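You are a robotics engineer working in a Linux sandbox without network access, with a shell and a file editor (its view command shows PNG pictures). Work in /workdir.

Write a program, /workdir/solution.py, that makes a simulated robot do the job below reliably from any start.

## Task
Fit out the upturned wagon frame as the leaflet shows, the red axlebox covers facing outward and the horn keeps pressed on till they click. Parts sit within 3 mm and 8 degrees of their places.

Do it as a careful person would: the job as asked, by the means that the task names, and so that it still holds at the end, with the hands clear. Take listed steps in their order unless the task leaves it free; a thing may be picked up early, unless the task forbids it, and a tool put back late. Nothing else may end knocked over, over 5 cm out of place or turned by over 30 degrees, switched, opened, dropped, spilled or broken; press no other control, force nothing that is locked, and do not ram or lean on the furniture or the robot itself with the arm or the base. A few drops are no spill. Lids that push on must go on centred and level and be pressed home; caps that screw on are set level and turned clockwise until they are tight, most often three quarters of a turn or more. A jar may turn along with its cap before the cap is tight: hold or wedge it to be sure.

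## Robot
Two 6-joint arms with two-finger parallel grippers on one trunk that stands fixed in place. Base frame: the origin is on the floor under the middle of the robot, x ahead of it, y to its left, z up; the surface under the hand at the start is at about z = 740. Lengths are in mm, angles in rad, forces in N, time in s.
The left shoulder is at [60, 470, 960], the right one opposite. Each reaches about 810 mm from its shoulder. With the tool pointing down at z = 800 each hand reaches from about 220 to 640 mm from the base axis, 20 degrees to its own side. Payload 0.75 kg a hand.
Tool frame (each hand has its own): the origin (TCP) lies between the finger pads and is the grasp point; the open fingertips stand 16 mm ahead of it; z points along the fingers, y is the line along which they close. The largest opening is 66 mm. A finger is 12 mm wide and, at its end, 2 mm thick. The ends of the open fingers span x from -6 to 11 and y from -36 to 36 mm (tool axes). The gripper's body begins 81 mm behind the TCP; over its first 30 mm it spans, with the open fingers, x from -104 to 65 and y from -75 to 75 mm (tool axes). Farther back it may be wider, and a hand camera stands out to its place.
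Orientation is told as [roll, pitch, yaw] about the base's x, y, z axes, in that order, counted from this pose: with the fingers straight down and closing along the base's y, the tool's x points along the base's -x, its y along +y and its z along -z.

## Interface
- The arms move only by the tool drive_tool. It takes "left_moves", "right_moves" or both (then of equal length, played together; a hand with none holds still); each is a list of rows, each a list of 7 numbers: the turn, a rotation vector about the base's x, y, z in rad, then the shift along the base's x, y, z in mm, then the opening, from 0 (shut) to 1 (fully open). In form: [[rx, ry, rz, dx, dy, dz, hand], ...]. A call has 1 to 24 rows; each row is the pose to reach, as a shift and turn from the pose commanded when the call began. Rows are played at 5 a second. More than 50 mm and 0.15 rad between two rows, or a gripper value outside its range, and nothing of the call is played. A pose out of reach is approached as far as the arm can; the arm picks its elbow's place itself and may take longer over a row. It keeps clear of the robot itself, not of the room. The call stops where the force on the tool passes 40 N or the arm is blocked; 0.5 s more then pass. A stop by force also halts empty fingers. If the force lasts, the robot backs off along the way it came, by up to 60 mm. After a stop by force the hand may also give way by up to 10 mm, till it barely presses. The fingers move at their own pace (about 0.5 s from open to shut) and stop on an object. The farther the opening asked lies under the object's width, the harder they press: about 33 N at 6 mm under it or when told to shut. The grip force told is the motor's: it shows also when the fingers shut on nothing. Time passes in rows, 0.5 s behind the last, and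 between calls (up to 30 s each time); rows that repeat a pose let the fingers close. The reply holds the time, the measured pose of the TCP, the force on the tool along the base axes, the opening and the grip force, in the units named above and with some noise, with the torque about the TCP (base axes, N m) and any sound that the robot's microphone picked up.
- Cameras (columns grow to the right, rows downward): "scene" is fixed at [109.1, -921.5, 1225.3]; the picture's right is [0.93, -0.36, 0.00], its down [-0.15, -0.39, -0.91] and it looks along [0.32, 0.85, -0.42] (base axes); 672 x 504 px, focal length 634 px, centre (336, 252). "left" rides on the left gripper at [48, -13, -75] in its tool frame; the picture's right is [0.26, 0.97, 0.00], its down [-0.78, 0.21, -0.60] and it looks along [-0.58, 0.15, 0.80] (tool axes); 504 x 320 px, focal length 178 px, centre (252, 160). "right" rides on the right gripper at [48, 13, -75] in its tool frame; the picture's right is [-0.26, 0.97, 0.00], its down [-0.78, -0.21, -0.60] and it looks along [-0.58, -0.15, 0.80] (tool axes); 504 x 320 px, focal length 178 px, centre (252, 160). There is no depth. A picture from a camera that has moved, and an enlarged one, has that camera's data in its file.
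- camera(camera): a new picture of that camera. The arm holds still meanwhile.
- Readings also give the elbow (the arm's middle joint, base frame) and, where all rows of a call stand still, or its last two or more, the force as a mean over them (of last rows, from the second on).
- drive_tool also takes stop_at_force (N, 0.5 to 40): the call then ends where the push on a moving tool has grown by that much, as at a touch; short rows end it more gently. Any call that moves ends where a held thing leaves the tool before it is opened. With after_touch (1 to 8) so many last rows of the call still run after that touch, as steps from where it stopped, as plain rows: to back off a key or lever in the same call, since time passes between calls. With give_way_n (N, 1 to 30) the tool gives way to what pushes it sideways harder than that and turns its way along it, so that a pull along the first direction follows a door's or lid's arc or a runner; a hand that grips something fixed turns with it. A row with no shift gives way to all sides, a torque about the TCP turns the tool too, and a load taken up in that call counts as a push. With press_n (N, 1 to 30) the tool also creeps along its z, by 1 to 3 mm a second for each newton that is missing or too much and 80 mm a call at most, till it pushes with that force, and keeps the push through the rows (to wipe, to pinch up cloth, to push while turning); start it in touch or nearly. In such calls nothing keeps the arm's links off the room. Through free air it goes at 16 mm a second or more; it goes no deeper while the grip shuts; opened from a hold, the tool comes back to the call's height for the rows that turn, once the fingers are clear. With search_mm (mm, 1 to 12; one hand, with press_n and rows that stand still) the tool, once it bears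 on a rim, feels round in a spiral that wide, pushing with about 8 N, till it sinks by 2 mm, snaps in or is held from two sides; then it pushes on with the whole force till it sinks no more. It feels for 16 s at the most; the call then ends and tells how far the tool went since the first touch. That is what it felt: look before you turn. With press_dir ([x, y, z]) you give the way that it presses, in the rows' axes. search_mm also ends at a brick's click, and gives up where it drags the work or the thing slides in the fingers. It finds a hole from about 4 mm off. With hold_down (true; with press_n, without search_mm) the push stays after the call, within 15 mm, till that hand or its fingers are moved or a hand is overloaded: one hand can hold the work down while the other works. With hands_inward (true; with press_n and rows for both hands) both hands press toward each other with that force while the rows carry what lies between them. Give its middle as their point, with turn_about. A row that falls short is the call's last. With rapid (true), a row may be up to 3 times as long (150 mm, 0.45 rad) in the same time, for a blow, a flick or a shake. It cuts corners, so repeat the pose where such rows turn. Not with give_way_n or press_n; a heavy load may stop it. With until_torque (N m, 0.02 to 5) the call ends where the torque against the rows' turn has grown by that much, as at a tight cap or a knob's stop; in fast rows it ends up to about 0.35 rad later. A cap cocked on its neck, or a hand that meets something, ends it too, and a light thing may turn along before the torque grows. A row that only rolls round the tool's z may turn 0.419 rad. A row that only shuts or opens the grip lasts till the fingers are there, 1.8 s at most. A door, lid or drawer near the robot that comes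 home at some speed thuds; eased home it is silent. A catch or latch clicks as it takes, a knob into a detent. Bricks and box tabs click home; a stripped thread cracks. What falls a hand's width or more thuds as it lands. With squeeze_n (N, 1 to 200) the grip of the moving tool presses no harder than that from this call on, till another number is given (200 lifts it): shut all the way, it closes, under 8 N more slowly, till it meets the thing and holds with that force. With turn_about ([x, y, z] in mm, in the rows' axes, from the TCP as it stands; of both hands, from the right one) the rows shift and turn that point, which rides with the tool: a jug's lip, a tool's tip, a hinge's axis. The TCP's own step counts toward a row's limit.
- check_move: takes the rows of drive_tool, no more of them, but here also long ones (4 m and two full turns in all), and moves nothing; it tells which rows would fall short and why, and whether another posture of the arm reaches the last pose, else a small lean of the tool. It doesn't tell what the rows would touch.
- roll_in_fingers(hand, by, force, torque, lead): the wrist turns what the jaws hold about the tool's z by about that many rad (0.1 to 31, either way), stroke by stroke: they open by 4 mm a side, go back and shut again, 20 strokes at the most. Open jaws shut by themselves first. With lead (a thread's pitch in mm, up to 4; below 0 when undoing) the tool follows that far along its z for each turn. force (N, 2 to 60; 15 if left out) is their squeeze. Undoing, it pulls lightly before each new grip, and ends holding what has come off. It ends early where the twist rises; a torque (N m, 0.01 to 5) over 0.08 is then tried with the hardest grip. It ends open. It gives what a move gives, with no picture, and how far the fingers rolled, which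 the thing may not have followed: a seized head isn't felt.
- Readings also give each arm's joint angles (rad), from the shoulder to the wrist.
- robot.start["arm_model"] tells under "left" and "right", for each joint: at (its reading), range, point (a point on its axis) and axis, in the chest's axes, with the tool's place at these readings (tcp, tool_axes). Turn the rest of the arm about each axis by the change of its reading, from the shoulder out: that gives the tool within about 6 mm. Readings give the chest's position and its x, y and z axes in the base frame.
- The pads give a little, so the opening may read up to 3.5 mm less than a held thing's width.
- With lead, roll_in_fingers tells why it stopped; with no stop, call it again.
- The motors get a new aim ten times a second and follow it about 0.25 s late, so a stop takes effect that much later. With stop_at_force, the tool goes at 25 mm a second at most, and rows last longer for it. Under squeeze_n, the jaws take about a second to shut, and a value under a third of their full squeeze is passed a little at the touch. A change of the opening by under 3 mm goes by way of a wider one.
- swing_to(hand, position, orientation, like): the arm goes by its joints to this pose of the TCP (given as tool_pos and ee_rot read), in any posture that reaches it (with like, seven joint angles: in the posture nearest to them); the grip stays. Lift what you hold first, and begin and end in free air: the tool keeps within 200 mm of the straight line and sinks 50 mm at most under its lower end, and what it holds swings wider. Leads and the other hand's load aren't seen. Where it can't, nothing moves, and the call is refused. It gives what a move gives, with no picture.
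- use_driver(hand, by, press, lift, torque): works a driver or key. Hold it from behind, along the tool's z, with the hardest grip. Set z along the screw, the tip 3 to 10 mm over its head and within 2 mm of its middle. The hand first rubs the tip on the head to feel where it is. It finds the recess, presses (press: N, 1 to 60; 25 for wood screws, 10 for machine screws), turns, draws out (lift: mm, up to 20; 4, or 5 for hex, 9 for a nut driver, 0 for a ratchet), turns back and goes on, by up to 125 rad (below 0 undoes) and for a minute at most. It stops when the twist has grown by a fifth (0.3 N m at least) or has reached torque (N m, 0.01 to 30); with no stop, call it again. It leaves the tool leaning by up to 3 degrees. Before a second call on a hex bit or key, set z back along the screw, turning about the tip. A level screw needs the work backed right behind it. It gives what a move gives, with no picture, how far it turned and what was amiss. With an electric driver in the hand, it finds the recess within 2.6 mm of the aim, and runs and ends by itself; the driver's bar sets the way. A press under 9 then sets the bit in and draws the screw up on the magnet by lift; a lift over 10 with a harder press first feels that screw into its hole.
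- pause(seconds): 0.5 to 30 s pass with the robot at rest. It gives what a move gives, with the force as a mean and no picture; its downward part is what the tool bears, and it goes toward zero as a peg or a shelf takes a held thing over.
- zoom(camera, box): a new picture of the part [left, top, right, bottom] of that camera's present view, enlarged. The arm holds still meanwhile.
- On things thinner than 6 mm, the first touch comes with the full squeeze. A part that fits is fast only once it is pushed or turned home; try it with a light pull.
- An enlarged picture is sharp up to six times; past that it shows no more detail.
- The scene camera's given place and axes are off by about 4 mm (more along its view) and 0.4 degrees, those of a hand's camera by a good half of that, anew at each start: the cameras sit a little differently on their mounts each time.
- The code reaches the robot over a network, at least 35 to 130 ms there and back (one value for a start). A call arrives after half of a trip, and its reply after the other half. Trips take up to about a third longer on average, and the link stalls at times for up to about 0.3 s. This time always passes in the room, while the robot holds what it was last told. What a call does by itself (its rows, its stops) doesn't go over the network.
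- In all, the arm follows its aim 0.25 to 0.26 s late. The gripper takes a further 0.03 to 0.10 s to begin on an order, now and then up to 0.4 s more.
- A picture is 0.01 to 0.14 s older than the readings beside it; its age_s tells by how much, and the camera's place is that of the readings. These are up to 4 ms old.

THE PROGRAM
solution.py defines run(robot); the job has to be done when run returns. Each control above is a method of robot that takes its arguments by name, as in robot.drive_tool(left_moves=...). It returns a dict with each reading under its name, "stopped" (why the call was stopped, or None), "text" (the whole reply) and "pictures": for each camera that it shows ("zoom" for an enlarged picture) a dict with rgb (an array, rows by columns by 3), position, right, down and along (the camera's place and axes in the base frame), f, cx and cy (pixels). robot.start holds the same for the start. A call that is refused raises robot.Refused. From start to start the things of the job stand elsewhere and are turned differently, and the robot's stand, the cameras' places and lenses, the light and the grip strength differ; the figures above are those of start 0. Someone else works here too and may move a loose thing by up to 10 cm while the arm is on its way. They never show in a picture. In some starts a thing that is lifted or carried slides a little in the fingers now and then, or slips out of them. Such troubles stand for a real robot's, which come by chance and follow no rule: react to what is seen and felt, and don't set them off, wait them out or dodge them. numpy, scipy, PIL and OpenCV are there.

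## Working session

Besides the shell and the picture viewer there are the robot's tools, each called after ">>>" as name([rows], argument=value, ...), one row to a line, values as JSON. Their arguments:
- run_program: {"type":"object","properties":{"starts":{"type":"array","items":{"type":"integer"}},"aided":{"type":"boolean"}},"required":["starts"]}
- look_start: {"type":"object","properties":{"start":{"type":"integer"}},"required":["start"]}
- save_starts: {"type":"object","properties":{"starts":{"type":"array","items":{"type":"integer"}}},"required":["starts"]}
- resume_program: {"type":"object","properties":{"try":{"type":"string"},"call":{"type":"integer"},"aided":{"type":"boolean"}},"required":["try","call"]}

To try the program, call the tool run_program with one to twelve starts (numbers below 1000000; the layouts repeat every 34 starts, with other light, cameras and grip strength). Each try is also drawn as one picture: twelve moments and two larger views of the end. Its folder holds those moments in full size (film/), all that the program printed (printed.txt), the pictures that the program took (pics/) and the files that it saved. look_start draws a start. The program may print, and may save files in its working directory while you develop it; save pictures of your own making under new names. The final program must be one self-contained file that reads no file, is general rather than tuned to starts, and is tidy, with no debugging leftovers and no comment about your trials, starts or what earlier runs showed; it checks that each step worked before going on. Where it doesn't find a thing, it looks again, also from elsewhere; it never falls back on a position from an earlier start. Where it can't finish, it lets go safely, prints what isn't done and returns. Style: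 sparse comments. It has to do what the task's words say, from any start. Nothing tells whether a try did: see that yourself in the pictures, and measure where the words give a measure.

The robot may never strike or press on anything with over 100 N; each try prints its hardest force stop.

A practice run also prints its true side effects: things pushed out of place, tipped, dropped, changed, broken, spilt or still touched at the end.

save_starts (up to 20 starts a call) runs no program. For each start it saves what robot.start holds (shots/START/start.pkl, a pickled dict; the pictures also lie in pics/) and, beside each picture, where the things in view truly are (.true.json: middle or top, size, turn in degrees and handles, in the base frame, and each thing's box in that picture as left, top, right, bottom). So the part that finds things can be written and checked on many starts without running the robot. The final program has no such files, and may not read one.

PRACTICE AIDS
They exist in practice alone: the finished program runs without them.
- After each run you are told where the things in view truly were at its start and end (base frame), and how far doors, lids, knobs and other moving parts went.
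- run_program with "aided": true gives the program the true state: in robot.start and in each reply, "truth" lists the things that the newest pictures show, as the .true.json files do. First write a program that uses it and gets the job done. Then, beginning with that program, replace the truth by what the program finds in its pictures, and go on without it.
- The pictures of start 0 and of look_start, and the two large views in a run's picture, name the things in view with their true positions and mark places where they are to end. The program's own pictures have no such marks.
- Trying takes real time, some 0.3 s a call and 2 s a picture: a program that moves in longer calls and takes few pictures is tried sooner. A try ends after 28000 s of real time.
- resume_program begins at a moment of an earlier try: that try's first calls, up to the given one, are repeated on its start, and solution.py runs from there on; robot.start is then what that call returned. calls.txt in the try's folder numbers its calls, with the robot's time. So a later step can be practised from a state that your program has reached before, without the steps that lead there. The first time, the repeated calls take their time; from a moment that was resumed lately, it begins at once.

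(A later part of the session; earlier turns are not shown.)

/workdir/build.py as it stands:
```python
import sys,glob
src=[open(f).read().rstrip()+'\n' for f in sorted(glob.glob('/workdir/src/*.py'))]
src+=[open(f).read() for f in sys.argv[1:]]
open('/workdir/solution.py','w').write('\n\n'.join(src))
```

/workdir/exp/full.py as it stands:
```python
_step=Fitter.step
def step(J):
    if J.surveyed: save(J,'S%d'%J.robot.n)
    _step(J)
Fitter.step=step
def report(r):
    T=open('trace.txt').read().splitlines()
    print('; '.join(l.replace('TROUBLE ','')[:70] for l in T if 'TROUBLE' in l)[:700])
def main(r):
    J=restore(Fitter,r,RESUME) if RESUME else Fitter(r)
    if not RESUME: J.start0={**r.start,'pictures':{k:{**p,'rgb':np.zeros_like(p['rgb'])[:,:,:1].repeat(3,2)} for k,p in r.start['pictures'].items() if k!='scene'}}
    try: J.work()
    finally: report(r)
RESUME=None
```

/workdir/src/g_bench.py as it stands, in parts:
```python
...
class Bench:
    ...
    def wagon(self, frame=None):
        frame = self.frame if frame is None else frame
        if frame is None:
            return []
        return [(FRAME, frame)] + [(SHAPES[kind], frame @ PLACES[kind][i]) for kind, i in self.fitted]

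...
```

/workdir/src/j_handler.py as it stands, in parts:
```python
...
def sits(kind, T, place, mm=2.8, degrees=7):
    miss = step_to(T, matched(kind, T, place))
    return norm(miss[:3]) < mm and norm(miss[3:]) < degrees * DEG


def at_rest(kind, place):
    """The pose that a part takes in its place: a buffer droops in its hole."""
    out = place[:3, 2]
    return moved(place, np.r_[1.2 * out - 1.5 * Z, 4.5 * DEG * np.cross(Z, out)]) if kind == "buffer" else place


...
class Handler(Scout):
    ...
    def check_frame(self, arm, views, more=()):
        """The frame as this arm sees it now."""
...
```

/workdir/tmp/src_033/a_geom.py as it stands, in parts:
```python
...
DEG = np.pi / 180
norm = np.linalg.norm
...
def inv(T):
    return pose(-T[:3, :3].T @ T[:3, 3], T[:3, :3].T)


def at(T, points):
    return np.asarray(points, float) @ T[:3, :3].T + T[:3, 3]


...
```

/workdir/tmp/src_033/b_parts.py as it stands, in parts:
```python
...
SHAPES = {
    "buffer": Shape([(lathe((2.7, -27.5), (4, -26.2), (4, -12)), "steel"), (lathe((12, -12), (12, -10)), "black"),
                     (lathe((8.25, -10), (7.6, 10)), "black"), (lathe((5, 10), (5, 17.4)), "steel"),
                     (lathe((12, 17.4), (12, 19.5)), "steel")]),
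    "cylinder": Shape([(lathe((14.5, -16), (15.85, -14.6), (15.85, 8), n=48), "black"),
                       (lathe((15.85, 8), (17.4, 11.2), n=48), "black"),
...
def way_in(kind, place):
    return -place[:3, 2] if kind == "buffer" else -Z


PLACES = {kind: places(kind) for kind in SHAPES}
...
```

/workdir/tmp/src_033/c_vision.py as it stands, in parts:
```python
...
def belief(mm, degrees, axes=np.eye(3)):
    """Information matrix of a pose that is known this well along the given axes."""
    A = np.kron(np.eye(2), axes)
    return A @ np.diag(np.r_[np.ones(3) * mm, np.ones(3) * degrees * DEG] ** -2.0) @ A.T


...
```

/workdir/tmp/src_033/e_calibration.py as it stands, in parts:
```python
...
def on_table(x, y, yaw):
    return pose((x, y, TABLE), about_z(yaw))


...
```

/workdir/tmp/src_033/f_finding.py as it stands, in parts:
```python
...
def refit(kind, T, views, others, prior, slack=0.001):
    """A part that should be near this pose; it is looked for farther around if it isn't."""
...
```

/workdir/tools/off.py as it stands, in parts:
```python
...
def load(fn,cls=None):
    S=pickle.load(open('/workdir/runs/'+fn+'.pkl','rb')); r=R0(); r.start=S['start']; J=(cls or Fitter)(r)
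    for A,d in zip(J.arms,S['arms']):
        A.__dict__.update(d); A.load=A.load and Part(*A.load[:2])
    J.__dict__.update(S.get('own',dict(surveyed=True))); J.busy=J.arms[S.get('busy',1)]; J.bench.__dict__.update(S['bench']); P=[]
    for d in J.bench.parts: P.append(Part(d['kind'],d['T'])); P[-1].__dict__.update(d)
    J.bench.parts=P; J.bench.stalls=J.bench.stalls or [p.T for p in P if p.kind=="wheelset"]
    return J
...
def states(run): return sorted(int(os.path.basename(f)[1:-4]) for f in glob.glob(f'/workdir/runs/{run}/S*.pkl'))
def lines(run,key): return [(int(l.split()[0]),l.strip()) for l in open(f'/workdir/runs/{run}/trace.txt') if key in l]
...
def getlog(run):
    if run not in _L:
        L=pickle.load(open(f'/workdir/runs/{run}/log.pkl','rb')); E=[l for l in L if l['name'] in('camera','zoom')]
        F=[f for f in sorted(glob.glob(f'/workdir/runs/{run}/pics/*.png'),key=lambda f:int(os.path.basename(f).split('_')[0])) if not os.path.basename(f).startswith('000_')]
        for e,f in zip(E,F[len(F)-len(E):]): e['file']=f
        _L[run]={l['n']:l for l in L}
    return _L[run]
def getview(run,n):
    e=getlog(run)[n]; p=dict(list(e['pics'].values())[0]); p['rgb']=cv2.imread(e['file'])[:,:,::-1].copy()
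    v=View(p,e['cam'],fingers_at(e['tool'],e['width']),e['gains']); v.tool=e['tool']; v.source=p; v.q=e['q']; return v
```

```bash
cd /workdir && cat > tmp/v1.py <<'EOF'
exec(open('/workdir/tools/off.py').read())
def trace(*a): pass
E=[]
for r in (1,3,10,11):
    run=f'033_start{r}'; L=getlog(run); St=states(run)
    for n,l in lines(run,'verify buffer'):
        idx=int(l.split()[4]); J=load(f'{run}/S{max(s for s in St if s<n)}'); B=J.bench
        B.fitted.discard(('buffer',idx)); B.parts=[p for p in B.parts if p.kind!='buffer']
        v=getview(run,n); w=getview(run,n-1); arm=[a for a in J.arms if a.name==L[n]['arm']][0]; arm.load=None
        place=at_rest('buffer',PLACES['buffer'][idx])
        try: frame=J.check_frame(arm,[w,v],[(SHAPES['buffer'],B.frame@place)])
        except Trouble: print('x'); continue
        prior=belief(0.6+2*abs(way_in('buffer',place)),1.5,frame[:3,:3])
        f=refit('buffer',frame@place,[v],B.wagon(frame),prior)
        proud=(frame@place-f.T)[:3,3]@way_in('buffer',frame@place)
        t=L[n-1]['rep'].get('truth') or []; tt=None
        F=[x for x in t if x['name']=='wagon frame']
        if F:
            T=on_table(*F[0]['centre'][:2],F[0]['yaw']*DEG)
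            c=[x for x in t if 'buffer' in x['name'] and norm(np.array(x['centre'])-f.T[:3,3])<20]
            if c: tt=np.r_[abs(at(inv(T),c[0]['centre'])),c[0]['tilt']]
        if tt is not None: E.append((proud,tt[0]))
        print(r,n,idx,'%.2f %.2f'%(f.score,proud),sits('buffer',f.T,frame@place),None if tt is None else tt.round(1))
E=np.array(E); print(np.mean(E[:,1]-E[:,0]),np.std(E[:,1]-E[:,0]))
EOF
OMP_NUM_THREADS=1 python tmp/v1.py | awk '{printf "%s | ", $0; if(NR%2==0) print ""}'
```

```text
1 326 3 0.84 0.25 True [134.3  44.6  19.   94. ] | 1 365 2 0.80 0.28 True [134.7  43.2  19.   94. ] | 
1 714 0 0.75 -0.05 True [135.3  43.3  19.   94. ] | 1 753 1 0.67 -0.12 True [134.5  44.7  19.   94. ] | 
1 1764 1 0.82 0.32 True [135.1  44.4  19.   94. ] | 1 1767 0 0.82 0.89 True [136.3  44.   19.   94. ] | 
1 1795 3 0.78 2.01 True [136.2  43.   19.   95. ] | 1 1798 3 0.73 2.00 True [136.2  43.   19.   95. ] | 
1 1801 3 0.80 1.95 True [136.2  43.   19.   95. ] | 1 1810 1 0.77 0.17 True [135.1  44.4  19.   94. ] | 
1 1813 0 0.77 1.14 True [136.3  44.   19.   94. ] | 1 1816 0 0.81 1.07 True [136.3  44.   19.   94. ] | 
1 1845 2 0.80 1.16 True [135.1  44.4  19.   94. ] | 1 1848 2 0.69 1.22 True [135.1  44.4  19.   94. ] | 
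1 2831 0 0.84 -0.04 True [134.7  43.9  19.   94. ] | 1 2837 1 0.86 1.09 True [135.1  44.7  19.   94. ] | 
1 2840 1 0.80 0.99 True [135.1  44.7  19.   94. ] | 1 2843 1 0.85 1.40 True [135.1  44.7  19.   94. ] | 
1 2851 0 0.81 0.11 True [134.7  43.9  19.   94. ] | 1 2872 2 0.73 1.26 True [136.5  44.9  19.   95. ] | 
1 2924 3 0.75 0.17 True [135.3  43.1  19.   94. ] | 1 2969 1 0.75 0.00 True [133.7  44.5  19.   94. ] | 
1 2972 0 0.80 0.09 True [135.3  43.1  19.   94. ] | 1 2978 1 0.85 -0.18 True [133.7  44.5  19.   94. ] | 
1 2996 2 0.72 1.17 True [136.5  44.9  19.   95. ] | 1 3003 3 0.74 -0.47 True [135.3  43.1  19.   94. ] | 
3 432 3 0.83 0.24 True [135.   44.8  19.   93. ] | 3 478 2 0.68 -0.00 True [135.1  44.3  19.   94. ] | 
3 534 1 0.81 0.29 True [135.1  44.3  19.   94. ] | 3 587 0 0.76 0.33 True [135.   43.4  19.   94. ] | 
3 1378 3 0.72 0.10 True [134.4  45.3  19.   94. ] | 3 1381 2 0.79 -0.24 True [134.8  43.4  19.   94. ] | 
3 1400 1 0.68 0.65 True [136.1  43.8  19.   94. ] | 3 1404 0 0.78 0.35 True [135.7  44.9  19.   94. ] | 
3 1591 2 0.73 -0.02 True [134.5  45.1  19.   94. ] | 3 1594 3 0.62 0.47 True [135.3  42.8  19.   94. ] | 
3 1621 0 0.82 1.81 True [136.6  43.2  18.   95. ] | 3 1624 0 0.78 1.89 True [136.6  43.2  18.   95. ] | 
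3 1627 0 0.85 1.81 True [136.6  43.2  18.   95. ] | 3 1636 2 0.73 -0.24 True [134.5  45.1  19.   94. ] | 
3 1639 3 0.74 0.52 True [135.3  42.8  19.   94. ] | 3 1667 1 0.78 1.04 True [135.   44.3  19.   94. ] | 
3 1670 1 0.76 0.58 True [135.   44.3  19.   94. ] | 3 1714 0 0.74 -0.03 True [134.4  43.4  19.   94. ] | 
3 1718 2 0.73 -0.22 True [134.5  45.1  19.   94. ] | 3 1721 3 0.76 0.31 True [135.3  42.8  19.   94. ] | 
3 1749 0 0.81 -0.14 True [134.4  43.4  19.   94. ] | 3 1752 1 0.81 1.17 True [135.   44.3  19.   94. ] | 
3 1755 1 0.81 0.99 True [135.   44.3  19.   94. ] | 3 1758 1 0.76 0.94 True [135.   44.3  19.   94. ] | 
3 1767 2 0.74 -0.13 True [134.5  45.1  19.   94. ] | 3 1770 3 0.74 0.44 True [135.3  42.8  19.   94. ] | 
3 1800 0 0.80 0.15 True [134.4  43.4  19.   94. ] | 3 1839 1 0.74 -0.24 True [133.7  44.6  19.   93. ] | 
3 1843 2 0.73 -0.16 True [134.5  45.1  19.   94. ] | 3 1846 3 0.76 0.55 True [135.3  42.8  19.   94. ] | 
3 1876 0 0.79 -0.02 True [134.4  43.4  19.   94. ] | 3 1879 1 0.83 -0.19 True [133.7  44.6  19.   93. ] | 
10 297 2 0.82 0.19 True [134.9  45.3  19.   94. ] | 10 338 3 0.79 0.06 True [135.4  44.2  19.   94. ] | 
10 464 0 0.68 0.26 True [135.2  42.4  19.   94. ] | 10 510 1 0.70 -0.03 True [135.4  43.5  19.   94. ] | 
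10 1472 1 0.72 0.05 True [134.8  42.9  19.   94. ] | 10 1475 0 0.79 0.21 True [134.5  45.5  19.   94. ] | 
10 1504 3 0.81 0.77 True [135.4  44.4  19.   94. ] | 10 1508 3 0.82 0.78 True [135.4  44.4  19.   94. ] | 
10 1511 2 0.83 0.57 True [135.8  43.   19.   94. ] | 11 326 0 0.86 0.23 True [135.1  43.9  19.   94. ] | 
11 374 2 0.78 0.54 True [134.1  45.4  19.   94. ] | 11 417 1 0.72 -0.08 True [134.7  44.6  19.   94. ] | 
11 457 3 0.74 0.39 True [135.1  43.9  19.   94. ] | 11 1445 1 0.80 0.28 True [134.9  44.1  19.   94. ] | 
11 1448 0 0.84 0.21 True [134.5  44.   19.   94. ] | 11 1473 3 0.80 0.85 True [135.5  45.   19.   94. ] | 
11 1476 3 0.78 0.67 True [135.5  45.   19.   94. ] | 11 1479 2 0.83 0.56 True [135.9  43.2  19.   94. ] | 
134.6429420814876 0.49190655652473003 | 
```

```bash
cd /workdir && python build.py exp/log.py exp/full.py && python -m pyflakes solution.py 2>&1 | head; python -c "import solution"
```

```text
python3.13: No module named pyflakes
```

>>> run_program(starts=[17,18,19,20,21,22,23,24,40], aided=true)

```text
start 17: the program ran to its end; ended at 1646 s after 1412 calls; force stops 0; side effects: none; picture: runs/034_start17/film.png
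truly, at the start (base frame, mm): wagon frame middle [541.0, 21.0, 774.0], turned -87.0 degrees; axle spring middle [355.0, 51.0, 749.0], turned 146.0 degrees; axlebox middle [587.0, -429.0, 760.0], turned -27.0 degrees; buffer middle [333.0, 368.0, 762.0], turned 1.0 degrees; axle spring middle [422.0, -32.0, 749.0], turned 116.0 degrees; axlebox middle [557.0, -199.0, 750.0], turned 83.0 degrees; buffer middle [335.0, 273.0, 762.0], turned 1.0 degrees; axlebox middle [353.0, -278.0, 760.0], turned 177.0 degrees; buffer middle [391.0, 384.0, 762.0], turned -179.0 degrees; axlebox middle [404.0, -106.0, 750.0], turned -161.0 degrees; buffer middle [393.0, 289.0, 762.0], turned -179.0 degrees; wheelset middle [518.0, 380.0, 781.0], turned -89.0 degrees; wheelset middle [520.0, 280.0, 781.0], turned -89.0 degrees; brake cylinder middle [379.0, -460.0, 761.0], turned 53.0 degrees; horn keep middle [500.0, -416.0, 756.0], turned 60.0 degrees; horn keep middle [400.0, -332.0, 756.0], turned 98.0 degrees
truly, at the end (base frame, mm): wagon frame middle [378.0, -37.0, 774.0], turned -87.0 degrees; axlebox middle [449.0, -98.0, 790.0], turned 93.0 degrees; buffer middle [326.0, 95.0, 759.0], turned 163.0 degrees; axlebox middle [314.0, -106.0, 790.0], turned -87.0 degrees; buffer middle [414.0, 100.0, 759.0], turned 177.0 degrees; axlebox middle [307.0, 23.0, 790.0], turned -87.0 degrees; buffer middle [342.0, -175.0, 759.0], turned 24.0 degrees; axlebox middle [441.0, 31.0, 790.0], turned 93.0 degrees; buffer middle [429.0, -170.0, 759.0], turned 10.0 degrees; wheelset middle [380.0, -103.0, 792.0], turned -87.0 degrees; wheelset middle [373.0, 27.0, 792.0], turned 93.0 degrees; brake cylinder middle [378.0, -37.0, 767.0], turned 57.0 degrees; horn keep middle [440.0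, 31.0, 807.0], turned 93.0 degrees; horn keep middle [308.0, 24.0, 807.0], turned 94.0 degrees; horn keep middle [316.0, -106.0, 807.0], turned -87.0 degrees; horn keep middle [447.0, -99.0, 807.0], turned 94.0 degrees
All parts are fitted.

cpu 80 rss 275

start 18: the program ran to its end; ended at 1623 s after 1400 calls; force stops 0; side effects: none; picture: runs/034_start18/film.png
truly, at the start (base frame, mm): wagon frame middle [399.0, 9.0, 774.0], turned -91.0 degrees; axle spring middle [647.0, -331.0, 749.0], turned 147.0 degrees; axlebox middle [530.0, -193.0, 750.0], turned -121.0 degrees; buffer middle [335.0, 379.0, 762.0], turned 4.0 degrees; axlebox middle [535.0, -377.0, 760.0], turned 130.0 degrees; buffer middle [341.0, 284.0, 762.0], turned 4.0 degrees; axle spring middle [465.0, -204.0, 746.0], turned 4.0 degrees; axlebox middle [614.0, -229.0, 760.0], turned 47.0 degrees; buffer middle [392.0, 397.0, 762.0], turned -176.0 degrees; axle spring middle [515.0, 77.0, 749.0], turned 44.0 degrees; axlebox middle [512.0, 1.0, 750.0], turned -133.0 degrees; buffer middle [398.0, 302.0, 762.0], turned -176.0 degrees; wheelset middle [518.0, 399.0, 781.0], turned -86.0 degrees; wheelset middle [525.0, 299.0, 781.0], turned -86.0 degrees; brake cylinder middle [314.0, -454.0, 761.0], turned 65.0 degrees; horn keep middle [579.0, -166.0, 746.0], turned -107.0 degrees
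truly, at the end (base frame, mm): wagon frame middle [368.0, -35.0, 774.0], turned -98.0 degrees; axlebox middle [311.0, 39.0, 790.0], turned -98.0 degrees; buffer middle [306.0, -162.0, 759.0], turned -28.0 degrees; axlebox middle [426.0, -108.0, 790.0], turned 82.0 degrees; buffer middle [393.0, -174.0, 759.0], turned -167.0 degrees; axlebox middle [444.0, 21.0, 790.0], turned 82.0 degrees; buffer middle [431.0, 93.0, 759.0], turned -168.0 degrees; axlebox middle [292.0, -90.0, 790.0], turned -98.0 degrees; buffer middle [343.0, 106.0, 759.0], turned -29.0 degrees; wheelset middle [358.0, -99.0, 792.0], turned -98.0 degrees; wheelset middle [377.0, 30.0, 792.0], turned -98.0 degrees; brake cylinder middle [369.0, -35.0, 767.0], turned -16.0 degrees; horn keep middle [294.0, -90.0, 807.0], turned 82.0 degrees; horn keep middle [443.0, 21.0, 807.0], turned -98.0 degrees; horn keep middle [425.0, -108.0, 807.0], turned 82.0 degrees; horn keep middle [312.0, 39.0, 807.0], turned 82.0 degrees
All parts are fitted.

cpu 91 rss 271

start 19: the program ran to its end; ended at 3432 s after 2583 calls; force stops 5, the hardest at 40 N; side effects: none; picture: runs/034_start19/film.png
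truly, at the start (base frame, mm): wagon frame middle [583.0, 146.0, 774.0], turned -92.0 degrees; axle spring middle [350.0, -169.0, 749.0], turned 162.0 degrees; axlebox middle [733.0, -261.0, 750.0], turned 92.0 degrees; buffer middle [408.0, 519.0, 762.0], turned -7.0 degrees; axle spring middle [368.0, -93.0, 749.0], turned -174.0 degrees; axlebox middle [652.0, -311.0, 760.0], turned -91.0 degrees; buffer middle [397.0, 425.0, 762.0], turned -7.0 degrees; axle spring middle [428.0, 87.0, 749.0], turned -56.0 degrees; axlebox middle [621.0, -378.0, 750.0], turned -179.0 degrees; buffer middle [467.0, 527.0, 762.0], turned 173.0 degrees; axle spring middle [366.0, 6.0, 749.0], turned 157.0 degrees; axlebox middle [499.0, -264.0, 760.0], turned -5.0 degrees; buffer middle [456.0, 432.0, 762.0], turned 173.0 degrees; wheelset middle [592.0, 505.0, 781.0], turned -97.0 degrees; wheelset middle [580.0, 406.0, 781.0], turned -97.0 degrees; brake cylinder middle [613.0, -71.0, 757.0], turned 7.0 degrees
truly, at the end (base frame, mm): wagon frame middle [426.0, 180.0, 774.0], turned -60.0 degrees; axlebox middle [451.0, 270.0, 790.0], turned 120.0 degrees; buffer middle [320.0, 275.0, 759.0], turned 51.0 degrees; axlebox middle [400.0, 91.0, 790.0], turned -60.0 degrees; buffer middle [455.0, 42.0, 759.0], turned -129.0 degrees; axlebox middle [335.0, 203.0, 790.0], turned -60.0 degrees; buffer middle [396.0, 319.0, 759.0], turned 10.0 degrees; buffer middle [532.0, 85.0, 759.0], turned 51.0 degrees; wheelset middle [459.0, 125.0, 792.0], turned -60.0 degrees; wheelset middle [393.0, 237.0, 792.0], turned -60.0 degrees; brake cylinder middle [426.0, 181.0, 767.0], turned 111.0 degrees; horn keep middle [515.0, 157.0, 807.0], turned -61.0 degrees; horn keep middle [450.0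, 270.0, 807.0], turned 120.0 degrees; horn keep middle [336.0, 203.0, 807.0], turned 121.0 degrees; horn keep middle [401.0, 91.0, 807.0], turned -60.0 degrees; wheel board middle [521.0, 463.0, 747.0], turned -97.0 degrees
All parts are fitted.
1575 2078s left arm: stopped in row 6 (left hand): the force on the to; 1626 2144s a buffer doesn't sit in its place; 1704 2239s left arm: stopped in row 6 (left hand): the force on the to; 1750 2296s left arm: stopped in row 4 (left hand): the force on the to; 1813 2375s left arm: stopped in row 5 (left hand): the force on the to; 1883 2472s left arm: stopped in row 5 (left hand): the force on the to; 2015 2654s right arm: stopped in row 5 (right hand): the arm was block; 2123 2807s left arm: stopped in row 5 (left hand): the arm was blocked; 2198 2908s left arm: stopped in row 5 (left hand): the arm was blocked; 2250 2979s left arm: stopped in row 5 (left hand): the arm was blocked; 2303 3
cpu 182 rss 272

start 20: the program ran to its end; ended at 1951 s after 1581 calls; force stops 0; side effects: none; picture: runs/034_start20/film.png
truly, at the start (base frame, mm): wagon frame middle [576.0, -39.0, 774.0], turned -90.0 degrees; axle spring middle [519.0, -246.0, 749.0], turned -50.0 degrees; axlebox middle [383.0, -93.0, 750.0], turned 57.0 degrees; buffer middle [405.0, 366.0, 762.0], turned -8.0 degrees; axle spring middle [410.0, -300.0, 759.0], turned 1.0 degrees; axlebox middle [692.0, -440.0, 755.0], turned 2.0 degrees; buffer middle [392.0, 272.0, 762.0], turned -8.0 degrees; axle spring middle [360.0, -148.0, 749.0], turned -55.0 degrees; axlebox middle [467.0, -196.0, 750.0], turned -80.0 degrees; buffer middle [464.0, 372.0, 762.0], turned 172.0 degrees; axle spring middle [687.0, -385.0, 749.0], turned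 -161.0 degrees; axlebox middle [644.0, -512.0, 749.0], turned -33.0 degrees; buffer middle [451.0, 278.0, 762.0], turned 172.0 degrees; wheelset middle [588.0, 348.0, 781.0], turned -98.0 degrees; wheelset middle [575.0, 249.0, 781.0], turned -98.0 degrees; brake cylinder middle [455.0, -387.0, 771.0], turned 65.0 degrees
truly, at the end (base frame, mm): wagon frame middle [427.0, -58.0, 774.0], turned -93.0 degrees; axlebox middle [364.0, 10.0, 790.0], turned -93.0 degrees; buffer middle [376.0, -191.0, 759.0], turned -177.0 degrees; axle spring middle [490.0, -128.0, 771.0], turned -132.0 degrees; axlebox middle [491.0, -127.0, 790.0], turned 87.0 degrees; buffer middle [390.0, 78.0, 759.0], turned 157.0 degrees; axlebox middle [497.0, 2.0, 790.0], turned 87.0 degrees; buffer middle [464.0, -196.0, 759.0], turned 17.0 degrees; axlebox middle [356.0, -120.0, 790.0], turned -93.0 degrees; buffer middle [478.0, 74.0, 759.0], turned -10.0 degrees; wheelset middle [430.0, 6.0, 792.0], turned -93.0 degrees; wheelset middle [424.0, -124.0, 792.0], turned -93.0 degrees; brake cylinder middle [427.0, -59.0, 767.0], turned 40.0 degrees; horn keep middle [490.0, -127.0, 807.0], turned -93.0 degrees; horn keep middle [365.0, 10.0, 807.0], turned -93.0 degrees; horn keep middle [497.0, 3.0, 807.0], turned -93.0 degrees
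All parts are fitted.
1027 1299s right arm: stopped in row 19 (right hand): the held thing l; 1427 1766s the keep has slipped
cpu 105 rss 264

start 21: the program ran to its end; ended at 2847 s after 2373 calls; force stops 0; side effects: none; picture: runs/034_start21/film.png
truly, at the start (base frame, mm): wagon frame middle [518.0, 126.0, 774.0], turned 92.0 degrees; axle spring middle [652.0, -227.0, 749.0], turned -108.0 degrees; axlebox middle [413.0, -359.0, 750.0], turned 151.0 degrees; buffer middle [360.0, 472.0, 762.0], turned 2.0 degrees; axle spring middle [453.0, -130.0, 759.0], turned -63.0 degrees; axlebox middle [376.0, 118.0, 750.0], turned 176.0 degrees; buffer middle [364.0, 377.0, 762.0], turned 2.0 degrees; axle spring middle [611.0, -169.0, 759.0], turned 29.0 degrees; axlebox middle [520.0, -181.0, 760.0], turned 162.0 degrees; buffer middle [417.0, 489.0, 762.0], turned -178.0 degrees; axle spring middle [507.0, -98.0, 746.0], turned -3.0 degrees; axlebox middle [677.0, -155.0, 750.0], turned -40.0 degrees; buffer middle [421.0, 394.0, 762.0], turned -178.0 degrees; wheelset middle [544.0, 487.0, 781.0], turned -88.0 degrees; wheelset middle [548.0, 387.0, 781.0], turned -88.0 degrees; brake cylinder middle [310.0, -287.0, 761.0], turned 82.0 degrees
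truly, at the end (base frame, mm): wagon frame middle [427.0, 65.0, 774.0], turned 135.0 degrees; axle spring middle [426.0, -27.0, 771.0], turned 7.0 degrees; axlebox middle [425.0, -28.0, 790.0], turned -45.0 degrees; buffer middle [301.0, 130.0, 759.0], turned 65.0 degrees; axlebox middle [334.0, 65.0, 790.0], turned -45.0 degrees; buffer middle [491.0, -61.0, 759.0], turned 24.0 degrees; axlebox middle [430.0, 159.0, 790.0], turned 134.0 degrees; buffer middle [553.0, 0.0, 759.0], turned 48.0 degrees; axle spring middle [429.0, 158.0, 771.0], turned 39.0 degrees; axlebox middle [521.0, 66.0, 790.0], turned 134.0 degrees; buffer middle [364.0, 192.0, 759.0], turned 24.0 degrees; wheelset middle [473.0, 20.0, 792.0], turned -46.0 degrees; wheelset middle [382.0, 113.0, 792.0], turned -46.0 degrees; brake cylinder middle [428.0, 65.0, 767.0], turned 21.0 degrees; horn keep middle [520.0, 66.0, 807.0], turned -45.0 degrees; horn keep middle [426.0, -27.0, 807.0], turned -45.0 degrees
All parts are fitted.
310 339s right arm: stopped in row 18 (right hand): the held thing lef; 1534 1840s left arm: stopped in row 11 (left hand): the held thing lef; 1650 1964s the wheelset has slipped; 2115 2568s a buffer doesn't sit in its place
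cpu 197 rss 284

start 22: the program ran to its end; ended at 1754 s after 1515 calls; force stops 1, the hardest at 40 N; side effects: none; picture: runs/034_start22/film.png
truly, at the start (base frame, mm): wagon frame middle [533.0, -31.0, 774.0], turned -81.0 degrees; axle spring middle [419.0, -532.0, 749.0], turned -21.0 degrees; axlebox middle [400.0, -458.0, 760.0], turned 154.0 degrees; buffer middle [358.0, 337.0, 762.0], turned 3.0 degrees; axle spring middle [525.0, -296.0, 759.0], turned 156.0 degrees; axlebox middle [594.0, -220.0, 750.0], turned 104.0 degrees; buffer middle [363.0, 242.0, 762.0], turned 3.0 degrees; axle spring middle [378.0, -124.0, 749.0], turned -157.0 degrees; axlebox middle [611.0, -457.0, 760.0], turned -174.0 degrees; buffer middle [415.0, 355.0, 762.0], turned -177.0 degrees; axle spring middle [319.0, -310.0, 746.0], turned 90.0 degrees; axlebox middle [544.0, -336.0, 760.0], turned -132.0 degrees; buffer middle [420.0, 260.0, 762.0], turned -177.0 degrees; wheelset middle [542.0, 355.0, 781.0], turned -87.0 degrees; wheelset middle [547.0, 255.0, 781.0], turned -87.0 degrees; brake cylinder middle [379.0, -224.0, 761.0], turned 3.0 degrees
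truly, at the end (base frame, mm): wagon frame middle [393.0, -84.0, 774.0], turned -97.0 degrees; axlebox middle [468.0, -28.0, 790.0], turned 83.0 degrees; buffer middle [453.0, 45.0, 759.0], turned 152.0 degrees; axlebox middle [451.0, -157.0, 790.0], turned 83.0 degrees; buffer middle [420.0, -223.0, 759.0], turned 179.0 degrees; axlebox middle [318.0, -140.0, 790.0], turned -97.0 degrees; buffer middle [366.0, 56.0, 759.0], turned -28.0 degrees; axle spring middle [451.0, -156.0, 771.0], turned 139.0 degrees; axlebox middle [335.0, -11.0, 790.0], turned -97.0 degrees; buffer middle [333.0, -212.0, 759.0], turned 13.0 degrees; wheelset middle [384.0, -148.0, 792.0], turned -97.0 degrees; wheelset middle [401.0, -20.0, 792.0], turned -97.0 degrees; brake cylinder middle [393.0, -84.0, 767.0], turned -152.0 degrees; horn keep middle [467.0, -27.0, 807.0], turned 83.0 degrees; horn keep middle [450.0, -156.0, 807.0], turned -97.0 degrees; horn keep middle [336.0, -11.0, 807.0], turned -97.0 degrees
All parts are fitted.
229 259s the frame has been moved; 836 1014s the axlebox has slipped; 1124 1322s left arm: stopped in row 5 (left hand): the force on the to
cpu 106 rss 280

start 23: the program ran to its end; ended at 2883 s after 2302 calls; force stops 8, the hardest at 40 N; side effects: none; picture: runs/034_start23/film.png
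truly, at the start (base frame, mm): wagon frame middle [502.0, 102.0, 774.0], turned -89.0 degrees; axle spring middle [519.0, -131.0, 759.0], turned 85.0 degrees; axlebox middle [297.0, -159.0, 750.0], turned -26.0 degrees; buffer middle [341.0, 466.0, 762.0], turned 7.0 degrees; axle spring middle [435.0, -89.0, 749.0], turned 51.0 degrees; axlebox middle [393.0, -317.0, 760.0], turned -116.0 degrees; buffer middle [353.0, 371.0, 762.0], turned 7.0 degrees; axle spring middle [364.0, 60.0, 749.0], turned -58.0 degrees; axlebox middle [565.0, -85.0, 750.0], turned 160.0 degrees; buffer middle [397.0, 487.0, 762.0], turned -173.0 degrees; axle spring middle [433.0, -300.0, 759.0], turned 148.0 degrees; axlebox middle [367.0, 15.0, 750.0], turned 43.0 degrees; buffer middle [409.0, 393.0, 762.0], turned -173.0 degrees; wheelset middle [523.0, 496.0, 781.0], turned -83.0 degrees; wheelset middle [536.0, 397.0, 781.0], turned -83.0 degrees; brake cylinder middle [390.0, -71.0, 757.0], turned 154.0 degrees
truly, at the end (base frame, mm): wagon frame middle [433.0, 17.0, 774.0], turned -12.0 degrees; axlebox middle [482.0, -62.0, 790.0], turned -12.0 degrees; buffer middle [292.0, 3.0, 759.0], turned 98.0 degrees; axlebox middle [384.0, 96.0, 790.0], turned 168.0 degrees; buffer middle [311.0, 89.0, 759.0], turned -123.0 degrees; axlebox middle [511.0, 69.0, 790.0], turned 168.0 degrees; buffer middle [555.0, -55.0, 759.0], turned -123.0 degrees; axlebox middle [355.0, -34.0, 790.0], turned -12.0 degrees; buffer middle [574.0, 31.0, 759.0], turned 98.0 degrees; wheelset middle [369.0, 32.0, 792.0], turned 167.0 degrees; wheelset middle [496.0, 4.0, 792.0], turned -12.0 degrees; brake cylinder middle [433.0, 18.0, 767.0], turned 152.0 degrees; horn keep middle [511.0, 68.0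, 807.0], turned 168.0 degrees; horn keep middle [384.0, 96.0, 807.0], turned -13.0 degrees; horn keep middle [483.0, -61.0, 807.0], turned 168.0 degrees; horn keep middle [356.0, -33.0, 807.0], turned -13.0 degrees
All parts are fitted.
793 1033s the spring has been moved; 965 1227s left arm: stopped in row 5 (left hand): the arm was blocked;; 1530 1908s right arm: stopped in row 5 (right hand): the arm was block; 1702 2127s left arm: stopped in row 6 (left hand): the force on the to; 1795 2240s left arm: stopped in row 6 (left hand): the force on the to; 1844 2302s left arm: stopped in row 5 (left hand): the force on the to; 1894 2367s left arm: stopped in row 6 (left hand): the force on the to; 1943 2426s left arm: stopped in row 6 (left hand): the force on the to; 1992 2486s left arm: stopped in row 5 (left hand): the force on the to; 2042 2551s left arm: stopped in row 6 (left hand): the force on the to; 2091 2611s left
cpu 146 rss 271

start 24: the program ran to its end; ended at 1980 s after 1600 calls; force stops 0; side effects: none; picture: runs/034_start24/film.png
truly, at the start (base frame, mm): wagon frame middle [432.0, 6.0, 774.0], turned 175.0 degrees; axle spring middle [450.0, -333.0, 759.0], turned -10.0 degrees; axlebox middle [315.0, -382.0, 755.0], turned 4.0 degrees; buffer middle [350.0, 300.0, 762.0], turned 2.0 degrees; axle spring middle [610.0, -522.0, 759.0], turned 102.0 degrees; axlebox middle [575.0, -548.0, 750.0], turned 177.0 degrees; buffer middle [353.0, 205.0, 762.0], turned 2.0 degrees; axle spring middle [639.0, -515.0, 749.0], turned 155.0 degrees; axlebox middle [291.0, -340.0, 750.0], turned -86.0 degrees; buffer middle [408.0, 316.0, 762.0], turned -178.0 degrees; axle spring middle [363.0, -227.0, 749.0], turned 74.0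 degrees; axlebox middle [598.0, -163.0, 750.0], turned 94.0 degrees; buffer middle [411.0, 221.0, 762.0], turned -178.0 degrees; wheelset middle [534.0, 313.0, 781.0], turned -88.0 degrees; wheelset middle [537.0, 213.0, 781.0], turned -88.0 degrees; brake cylinder middle [455.0, -433.0, 771.0], turned -153.0 degrees
truly, at the end (base frame, mm): wagon frame middle [380.0, -95.0, 774.0], turned -106.0 degrees; axlebox middle [333.0, -14.0, 790.0], turned -106.0 degrees; buffer middle [374.0, 47.0, 759.0], turned 158.0 degrees; axle spring middle [427.0, -175.0, 771.0], turned 158.0 degrees; axlebox middle [427.0, -176.0, 790.0], turned 74.0 degrees; buffer middle [459.0, 24.0, 759.0], turned 158.0 degrees; axle spring middle [299.0, -139.0, 771.0], turned -133.0 degrees; axlebox middle [462.0, -51.0, 790.0], turned 74.0 degrees; buffer middle [386.0, -236.0, 759.0], turned -9.0 degrees; axlebox middle [297.0, -139.0, 790.0], turned -106.0 degrees; buffer middle [301.0, -213.0, 759.0], turned 5.0 degrees; wheelset middle [397.0, -32.0, 792.0], turned -106.0 degrees; wheelset middle [363.0, -158.0, 792.0], turned -106.0 degrees; brake cylinder middle [380.0, -94.0, 767.0], turned -45.0 degrees; horn keep middle [334.0, -14.0, 807.0], turned -105.0 degrees; horn keep middle [299.0, -140.0, 807.0], turned -106.0 degrees
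All parts are fitted.

cpu 99 rss 277

start 40: the program ran to its end; ended at 1797 s after 1505 calls; force stops 0; side effects: none; picture: runs/034_start40/film.png
truly, at the start (base frame, mm): wagon frame middle [535.0, 34.0, 774.0], turned -85.0 degrees; axle spring middle [533.0, -348.0, 759.0], turned 12.0 degrees; axlebox middle [417.0, -398.0, 760.0], turned 79.0 degrees; buffer middle [342.0, 393.0, 762.0], turned 4.0 degrees; axle spring middle [613.0, -227.0, 759.0], turned 79.0 degrees; axlebox middle [464.0, -285.0, 760.0], turned -155.0 degrees; buffer middle [350.0, 299.0, 762.0], turned 4.0 degrees; axle spring middle [300.0, -85.0, 749.0], turned 135.0 degrees; axlebox middle [329.0, -127.0, 750.0], turned -122.0 degrees; buffer middle [399.0, 412.0, 762.0], turned -175.0 degrees; axle spring middle [392.0, -291.0, 759.0], turned -147.0 degrees; axlebox middle [399.0, -79.0, 750.0], turned 16.0 degrees; buffer middle [406.0, 318.0, 762.0], turned -175.0 degrees; wheelset middle [525.0, 416.0, 781.0], turned -86.0 degrees; wheelset middle [533.0, 316.0, 781.0], turned -86.0 degrees; brake cylinder middle [427.0, -196.0, 761.0], turned -166.0 degrees
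truly, at the end (base frame, mm): wagon frame middle [386.0, -39.0, 774.0], turned -93.0 degrees; axlebox middle [321.0, 29.0, 790.0], turned -92.0 degrees; buffer middle [348.0, 98.0, 759.0], turned 157.0 degrees; axle spring middle [317.0, -101.0, 771.0], turned -57.0 degrees; axlebox middle [449.0, -107.0, 790.0], turned 87.0 degrees; buffer middle [336.0, -172.0, 759.0], turned -162.0 degrees; axlebox middle [316.0, -101.0, 790.0], turned -93.0 degrees; buffer middle [424.0, -176.0, 759.0], turned 18.0 degrees; axlebox middle [456.0, 23.0, 790.0], turned 87.0 degrees; buffer middle [436.0, 94.0, 759.0], turned -9.0 degrees; wheelset middle [382.0, -104.0, 792.0], turned -93.0 degrees; wheelset middle [388.0, 26.0, 792.0], turned 88.0 degrees; brake cylinder middle [386.0, -39.0, 767.0], turned -47.0 degrees; horn keep middle [454.0, 23.0, 807.0], turned -93.0 degrees; horn keep middle [323.0, 29.0, 807.0], turned -93.0 degrees; horn keep middle [449.0, -107.0, 807.0], turned -92.0 degrees
All parts are fitted.

cpu 94 rss 289
```

```bash
cd /workdir; for r in 19 22 23; do echo == $r; grep -E " (tow|towed|TROUBLE|push home|plan|fetch) " runs/034_start$r/trace.txt | cut -c1-130 | awk '$1>900' | head -60; done
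```

```text
== 19
904 1158s plan axlebox 3 2.24 right [618.9 -388.4 750.0] [27.1 27.0]
973 1239s plan axlebox 0 1.54 right [498.6 -269.0 760.0] [27.1 27.0]
1017 1303s plan axlebox 1 5.77 right [651.6 -319.1 760.1] [27.2 27.0]
1057 1368s plan axlebox 1 0.05 right [559.9 -399.8 750.1] [0.4 0.0]
1120 1430s tow 3 -1 [507.6 86.5 740.0] -126.00
1139 1468s towed [2.0 16.1 3.0] [-0.7 -14.4 3.3] 11.80
1144 1474s tow 2 1 [461.7 87.9 740.0] -143.65
1159 1496s towed [2.1 -0.4 1.4] [-3.5 15.5 -6.7] 11.80
1164 1501s tow 1 -1 [466.5 35.0 740.0] -162.81
1180 1532s towed [-11.4 -24.4 7.1] [15.8 7.1 1.4] 12.10
1186 1545s plan axlebox 2 inf None None None
1224 1601s plan axlebox 2 5.94 right [561.2 -400.3 750.1] [45.3 45.0]
1275 1658s tow 1 1 [474.1 23.4 740.0] -152.02
1291 1687s towed [-10.5 -4.3 4.2] [1.4 18.8 3.0] 11.80
1296 1693s plan wheelset 1 2.47 left [588.9 398.6 781.4] [16.1 33.6]
1342 1744s plan wheelset 0 1.24 left [600.9 499.4 781.5] [16.2 19.9]
1390 1794s plan keep 1 7.01 right [511.2 -228.3 756.0] [44.7 45.0]
1430 1842s plan keep 0 2.61 right [404.7 -173.2 756.1] [17.8 18.0]
1468 1901s tow 6 -1 [548.4 139.1 740.0] -133.67
1491 1943s towed [4.0 20.2 0.2] [-33.6 0.5 -0.8] 12.10
1496 1952s tow 7 -1 [408.0 94.6 740.0] -98.18
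1517 1984s towed [12.3 1.8 2.7] [-8.9 18.8 -1.0] 12.10
1522 1990s tow 4 -1 [390.2 137.8 740.0] -84.48
1537 2013s towed [2.2 0.8 2.3] [-1.5 -10.6 -15.0] 11.80
1542 2022s tow 3 1 [455.8 189.0 740.0] -54.64
1558 2051s towed [-2.4 2.9 3.9] [-21.4 7.1 3.2] 12.40
1563 2060s tow 2 -1 [508.9 40.9 740.0] -23.67
1575 2078s TROUBLE left arm: stopped in row 6 (left hand): the force on the tool passed its limit at 40 N (the readings are from a
1585 2094s push home 1 1.83 right
1617 2140s push home 0 inf left
1620 2141s push home 0 inf left
1623 2142s push home 0 inf left
1626 2144s TROUBLE a buffer doesn't sit in its place
1654 2178s push home 3 0.64 left
1674 2201s push home 2 0.36 left
1691 2220s tow 5 -1 [508.6 171.5 740.0] -66.82
1704 2239s TROUBLE left arm: stopped in row 6 (left hand): the force on the tool passed its limit at 40 N (the readings are from a
1737 2278s tow 5 -1 [601.3 143.3 740.0] -97.84
1750 2296s TROUBLE left arm: stopped in row 4 (left hand): the force on the tool passed its limit at 40 N (the readings are from a
1783 2335s push home 2 0.28 left
1800 2357s tow 5 -1 [555.7 161.5 740.0] -82.75
1813 2375s TROUBLE left arm: stopped in row 5 (left hand): the force on the tool passed its limit at 40 N (the readings are from a
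1846 2415s tow 5 -1 [452.9 190.0 740.0] -52.88
1862 2435s towed [1.5 0.8 3.4] [10.3 -8.2 -19.6] 11.80
1867 2443s tow 2 1 [383.4 90.4 740.0] -88.39
1883 2472s TROUBLE left arm: stopped in row 5 (left hand): the force on the tool passed its limit at 40 N (the readings are from a
1914 2513s push home 3 0.28 left
1935 2536s plan buffer 0 3.02 right [457.5 -29.3 758.1] [26.7 16.1]
1999 2626s tow 6 1 [480.8 72.8 740.0] -65.19
2015 2654s TROUBLE right arm: stopped in row 5 (right hand): the arm was blocked; the commanded pose is now the measured one
2048 2702s push home 3 0.30 left
2069 2730s push home 2 0.28 left
2086 2752s tow 3 -1 [423.2 159.0 740.0] -66.56
2102 2774s towed [0.8 -2.8 2.5] [1.5 -7.4 -17.3] 11.80
2107 2781s tow 3 1 [442.3 189.8 740.0] -55.76
2123 2807s TROUBLE left arm: stopped in row 5 (left hand): the arm was blocked; the commanded pose is now the measured one
2133 2826s push home 1 0.68 right
2181 2881s tow 3 1 [440.4 189.1 740.0] -55.46
2198 2908s TROUBLE left arm: stopped in row 5 (left hand): the arm was blocked; the commanded pose is now the measured one
2234 2954s tow 3 1 [440.9 191.1 740.0] -54.22
== 22
946 1134s plan axlebox 2 0.24 right [618.8 -451.9 760.1] [9.2 9.0]
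992 1178s plan axlebox 3 5.38 right [598.6 -213.5 750.1] [26.8 27.0]
1028 1219s plan axlebox 3 0.01 right [578.8 -400.8 760.1] [0.3 0.0]
1070 1257s plan wheelset 1 3.67 left [541.7 361.1 781.4] [15.9 44.4]
1124 1322s TROUBLE left arm: stopped in row 5 (left hand): the force on the tool passed its limit at 40 N (the readings are from a
1174 1375s push home 1 0.28 left
1199 1415s push home 0 0.28 left
1218 1442s plan wheelset 1 3.68 left [540.7 360.2 781.5] [15.7 44.4]
1257 1482s plan wheelset 0 0.53 left [548.5 262.8 781.3] [8.0 19.6]
1330 1557s plan keep 1 3.19 right [500.6 -440.2 756.0] [26.6 27.0]
1371 1606s plan keep 0 0.51 right [482.4 -337.0 756.1] [8.2 9.0]
1405 1645s plan keep 2 0.00 right [468.2 -274.1 756.2] [0.6 0.0]
1446 1687s plan keep 3 0.32 right [309.0 -518.3 746.2] [0.5 0.0]
== 23
927 1161s tow 3 1 [457.0 117.8 740.0] 60.02
945 1197s towed [0.5 14.2 3.5] [2.4 -17.0 3.2] 11.70
950 1203s tow 3 1 [450.3 35.8 740.0] 37.81
965 1227s TROUBLE left arm: stopped in row 5 (left hand): the arm was blocked; the commanded pose is now the measured one
981 1249s push home 2 0.30 right
1015 1291s tow 1 -1 [407.6 31.0 740.0] 35.17
1032 1320s towed [-2.5 -0.9 0.5] [-0.7 12.8 -5.4] 12.00
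1037 1326s plan spring 1 3.99 right [462.5 -138.9 758.8] [35.9 36.0]
1143 1452s plan axlebox 0 5.33 right [499.7 -240.7 760.1] [44.7 45.0]
1191 1507s plan axlebox 1 2.41 right [393.4 -318.6 760.0] [36.0 36.0]
1246 1564s plan axlebox 2 0.56 right [297.4 -157.8 750.1] [17.9 18.0]
1294 1612s plan axlebox 3 0.50 right [461.1 -480.8 750.1] [17.8 18.0]
1338 1661s plan wheelset 0 0.21 left [528.4 494.5 781.4] [8.1 8.0]
1381 1718s plan wheelset 1 0.36 left [540.6 394.6 781.5] [7.8 10.0]
1418 1757s plan keep 2 1.68 right [561.6 -518.5 747.9] [11.0 18.0]
1458 1806s plan keep 3 0.31 right [442.1 -388.5 746.1] [0.3 0.0]
1490 1838s tow 7 1 [373.2 120.2 740.0] 65.49
1507 1868s towed [-1.4 -3.9 2.9] [-11.0 -3.3 -6.8] 12.00
1512 1874s tow 4 -1 [495.6 64.7 740.0] 108.91
1530 1908s TROUBLE right arm: stopped in row 5 (right hand): the arm was blocked; the commanded pose is now the measured one
1540 1922s push home 2 0.36 right
1567 1956s push home 3 1.11 right
1587 1979s push home 3 1.12 right
1628 2022s push home 0 0.28 left
1650 2050s push home 1 0.28 left
1668 2074s tow 3 1 [388.5 140.3 740.0] 126.47
1685 2100s towed [0.9 -0.3 2.0] [10.5 -7.7 -18.8] 11.70
1690 2110s tow 1 1 [422.5 23.5 740.0] 151.52
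1702 2127s TROUBLE left arm: stopped in row 6 (left hand): the force on the tool passed its limit at 40 N (the readings are from a
1712 2144s push home 2 0.62 right
1739 2174s push home 3 1.95 right
1782 2221s tow 1 1 [422.6 23.7 740.0] 154.22
1795 2240s TROUBLE left arm: stopped in row 6 (left hand): the force on the tool passed its limit at 40 N (the readings are from a
1831 2283s tow 1 1 [425.8 16.8 740.0] 158.17
1844 2302s TROUBLE left arm: stopped in row 5 (left hand): the force on the tool passed its limit at 40 N (the readings are from a
1880 2342s tow 1 1 [430.8 23.3 740.0] 155.06
1894 2367s TROUBLE left arm: stopped in row 6 (left hand): the force on the tool passed its limit at 40 N (the readings are from a
1930 2407s tow 1 1 [430.7 22.7 740.0] 155.06
1943 2426s TROUBLE left arm: stopped in row 6 (left hand): the force on the tool passed its limit at 40 N (the readings are from a
1979 2466s tow 1 1 [435.6 17.1 740.0] 157.75
1992 2486s TROUBLE left arm: stopped in row 5 (left hand): the force on the tool passed its limit at 40 N (the readings are from a
2028 2526s tow 1 1 [431.4 8.0 740.0] 163.77
2042 2551s TROUBLE left arm: stopped in row 6 (left hand): the force on the tool passed its limit at 40 N (the readings are from a
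2078 2591s tow 1 1 [439.5 7.3 740.0] 163.76
2091 2611s TROUBLE left arm: stopped in row 5 (left hand): the force on the tool passed its limit at 40 N (the readings are from a
2127 2651s tow 1 1 [442.8 7.9 740.0] 163.85
2143 2675s towed [6.4 4.3 5.5] [-24.4 26.6 12.5] 12.70
2148 2683s plan keep 1 10.12 right [579.6 -331.0 756.2] [35.6 36.0]
2185 2735s plan keep 1 6.32 right [539.2 -280.7 756.3] [34.3 36.0]
2226 2790s plan keep 0 0.14 right [361.0 -377.7 746.2] [1.1 0.0]
```

```bash
cd /workdir && cat tools/call.py; python tools/call.py 034_start23 1791 1797; python tools/call.py 034_start23 1841 1845;  python tools/call.py 034_start23 962 966; python tools/call.py 034_start19 1572 1576;  python tools/call.py 034_start19 2119 2124
```

```text
# call.py RUN a b : calls with joints
import pickle,sys,numpy as np
np.set_printoptions(precision=2,suppress=True,linewidth=170)
L=pickle.load(open(f'/workdir/runs/{sys.argv[1]}/log.pkl','rb'))
for l in L:
    if int(sys.argv[2])<=l['n']<=int(sys.argv[3]):
        a=l['args']; arm='left' if 'left_moves' in a or a.get('hand')=='left' else 'right'; r=l['rep']
        rows=a.get(arm+'_moves')
        print(l['n'],l['name'],arm if rows else '',len(rows) if rows else '',np.array(rows[-1]) if rows else '',r.get(arm+'_tool_pos') if rows else '',r.get(arm+'_joint angles') if rows else '',r.get(arm+'_ft_force') if rows else '',r.get(arm+'_gripper_width') if rows else '',r.get('heard',''))
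        if len(sys.argv)>4 and (r.get('stopped') or any('reach' in k for k in r)):
            print([ (k,v) for k,v in r.items() if 'reach' in k or k=='stopped']); print(np.array(rows))
1791 drive_tool left 3 [ 0.    0.   -0.   -0.03  0.02 -9.47  0.52] [300.3, 217.8, 781.9] [0.731, 0.4, 0.0, 2.066, 0.202, 0.747, 1.084] [0.8, 0.5, 3.7] 34.0 
1792 drive_tool left 2 [ 0.    0.    0.   -0.06  0.05 -7.35  0.52] [300.0, 217.9, 774.2] [0.731, 0.419, 0.0, 2.068, 0.208, 0.726, 1.077] [1.0, -0.6, 4.2] 34.0 
1793 drive_tool left 1 [ 0.    0.   -0.    0.05 -0.04 -2.63  0.52] [299.6, 218.1, 771.7] [0.731, 0.426, 0.0, 2.07, 0.209, 0.719, 1.075] [1.9, -0.8, 4.3] 34.0 
1794 drive_tool left 3 [0. 0. 0. 0. 0. 0. 0.] [299.8, 217.6, 771.3] [0.733, 0.428, 0.0, 2.068, 0.209, 0.719, 1.073] [-0.7, 1.1, 2.3] 11.7 
1795 drive_tool left 22 [  -0.01   -0.04    0.42    8.48 -153.66    6.19    0.  ] [298.4, 203.8, 770.5] [0.768, 0.457, 0.0, 2.014, 0.188, 0.763, 1.169] [7.2, -13.1, -5.4] 12.2 
1796 pause        
1797 swing_to        
1841 drive_tool left 2 [ 0.    0.   -0.   -0.18 -0.17 -7.31  0.52] [297.9, 204.3, 774.7] [0.763, 0.429, 0.0, 2.044, 0.215, 0.726, 1.155] [1.6, -0.9, 3.9] 33.8 
1842 drive_tool left 1 [ 0.    0.   -0.    0.02 -0.03 -3.1   0.52] [297.6, 204.3, 772.1] [0.763, 0.436, 0.0, 2.046, 0.216, 0.717, 1.152] [1.4, -0.5, 4.6] 33.8 
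1843 drive_tool left 3 [0. 0. 0. 0. 0. 0. 0.] [297.8, 204.1, 771.7] [0.763, 0.438, 0.0, 2.046, 0.216, 0.717, 1.148] [-2.7, 3.4, 4.2] 11.7 
1844 drive_tool left 22 [  -0.01   -0.04    0.44   11.44 -155.51    7.28    0.  ] [297.5, 194.6, 770.7] [0.787, 0.466, 0.0, 1.995, 0.19, 0.763, 1.222] [7.7, -12.3, -6.1] 12.0 
1845 pause        
962 drive_tool left 15 [ -0.01  -0.01  -0.32  34.9  -93.61   6.98   0.  ] [546.3, 154.8, 769.5] [0.553, 0.869, 0.0, 1.208, 0.087, 0.815, -0.56] [-12.4, 17.9, 4.5] 12.0 
963 drive_tool left 5 [ -0.  -0.  -0. -12. -12.   0.   0.] [546.5, 154.8, 769.5] [0.555, 0.869, 0.0, 1.208, 0.077, 0.815, -0.543] [3.3, 12.2, 5.6] 12.0 
964 drive_tool left 5 [ -0.  -0.  -0. -12. -12.   0.   0.] [546.5, 154.8, 769.6] [0.56, 0.864, 0.0, 1.218, 0.056, 0.799, -0.518] [12.5, 9.5, 4.7] 12.2 
965 drive_tool left 5 [  0.   0.  -0. -12. -12.   0.   0.] [546.3, 154.3, 769.2] [0.565, 0.862, 0.0, 1.227, 0.044, 0.787, -0.508] [4.0, -2.9, -0.9] 12.2 
966 pause        
1572 drive_tool left 2 [-0.   -0.   -0.   -0.11  0.06 -6.16  0.52] [361.8, 277.2, 772.4] [0.513, 0.466, 0.0, 1.984, 0.14, 0.803, 1.042] [1.1, -0.4, 3.1] 34.4 
1573 drive_tool left 1 [ 0.    0.   -0.    0.04 -0.02 -2.1   0.52] [361.7, 277.0, 771.1] [0.513, 0.469, 0.0, 1.984, 0.141, 0.801, 1.042] [1.7, -0.7, 3.2] 34.4 
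1574 drive_tool left 3 [0. 0. 0. 0. 0. 0. 0.] [361.9, 276.7, 770.8] [0.513, 0.471, 0.0, 1.984, 0.141, 0.799, 1.04] [-2.2, 1.4, 4.3] 11.8 
1575 drive_tool left 24 [  -0.01   -0.05    0.43   28.52 -170.84    6.53    0.  ] [363.0, 276.9, 770.4] [0.513, 0.496, 0.0, 1.943, 0.127, 0.864, 1.065] [0.9, -0.4, 3.2] 12.1 
1576 pause        
2119 drive_tool left 3 [0. 0. 0. 0. 0. 0. 0.] [474.6, 62.4, 772.9] [0.948, 0.995, 0.0, 1.016, -0.59, 1.107, -1.576] [1.5, -1.5, 4.8] 11.8 
2120 drive_tool left 9 [-0.02 -0.01  0.23 46.18 44.57  6.19  0.  ] [499.3, 81.8, 773.3] [0.89, 1.052, 0.0, 0.892, -0.552, 1.204, -1.546] [-13.9, 9.7, 1.8] 11.8 
2121 drive_tool left 5 [ 0. -0. -0. 12. 12.  0.  0.] [499.3, 81.8, 773.1] [0.89, 1.049, 0.0, 0.899, -0.552, 1.197, -1.546] [0.8, -16.5, 5.3] 11.8 
2122 drive_tool left 5 [-0. -0.  0. 12. 12.  0.  0.] [499.5, 81.5, 773.0] [0.888, 1.049, 0.0, 0.897, -0.548, 1.196, -1.555] [-14.8, -5.7, 7.8] 11.8 
2123 drive_tool left 5 [ 0.  0. -0. 12. 12.  0.  0.] [499.9, 82.8, 773.0] [0.885, 1.047, 0.0, 0.901, -0.538, 1.194, -1.567] [-7.7, 10.6, 0.7] 11.8 
2124 pause        
```

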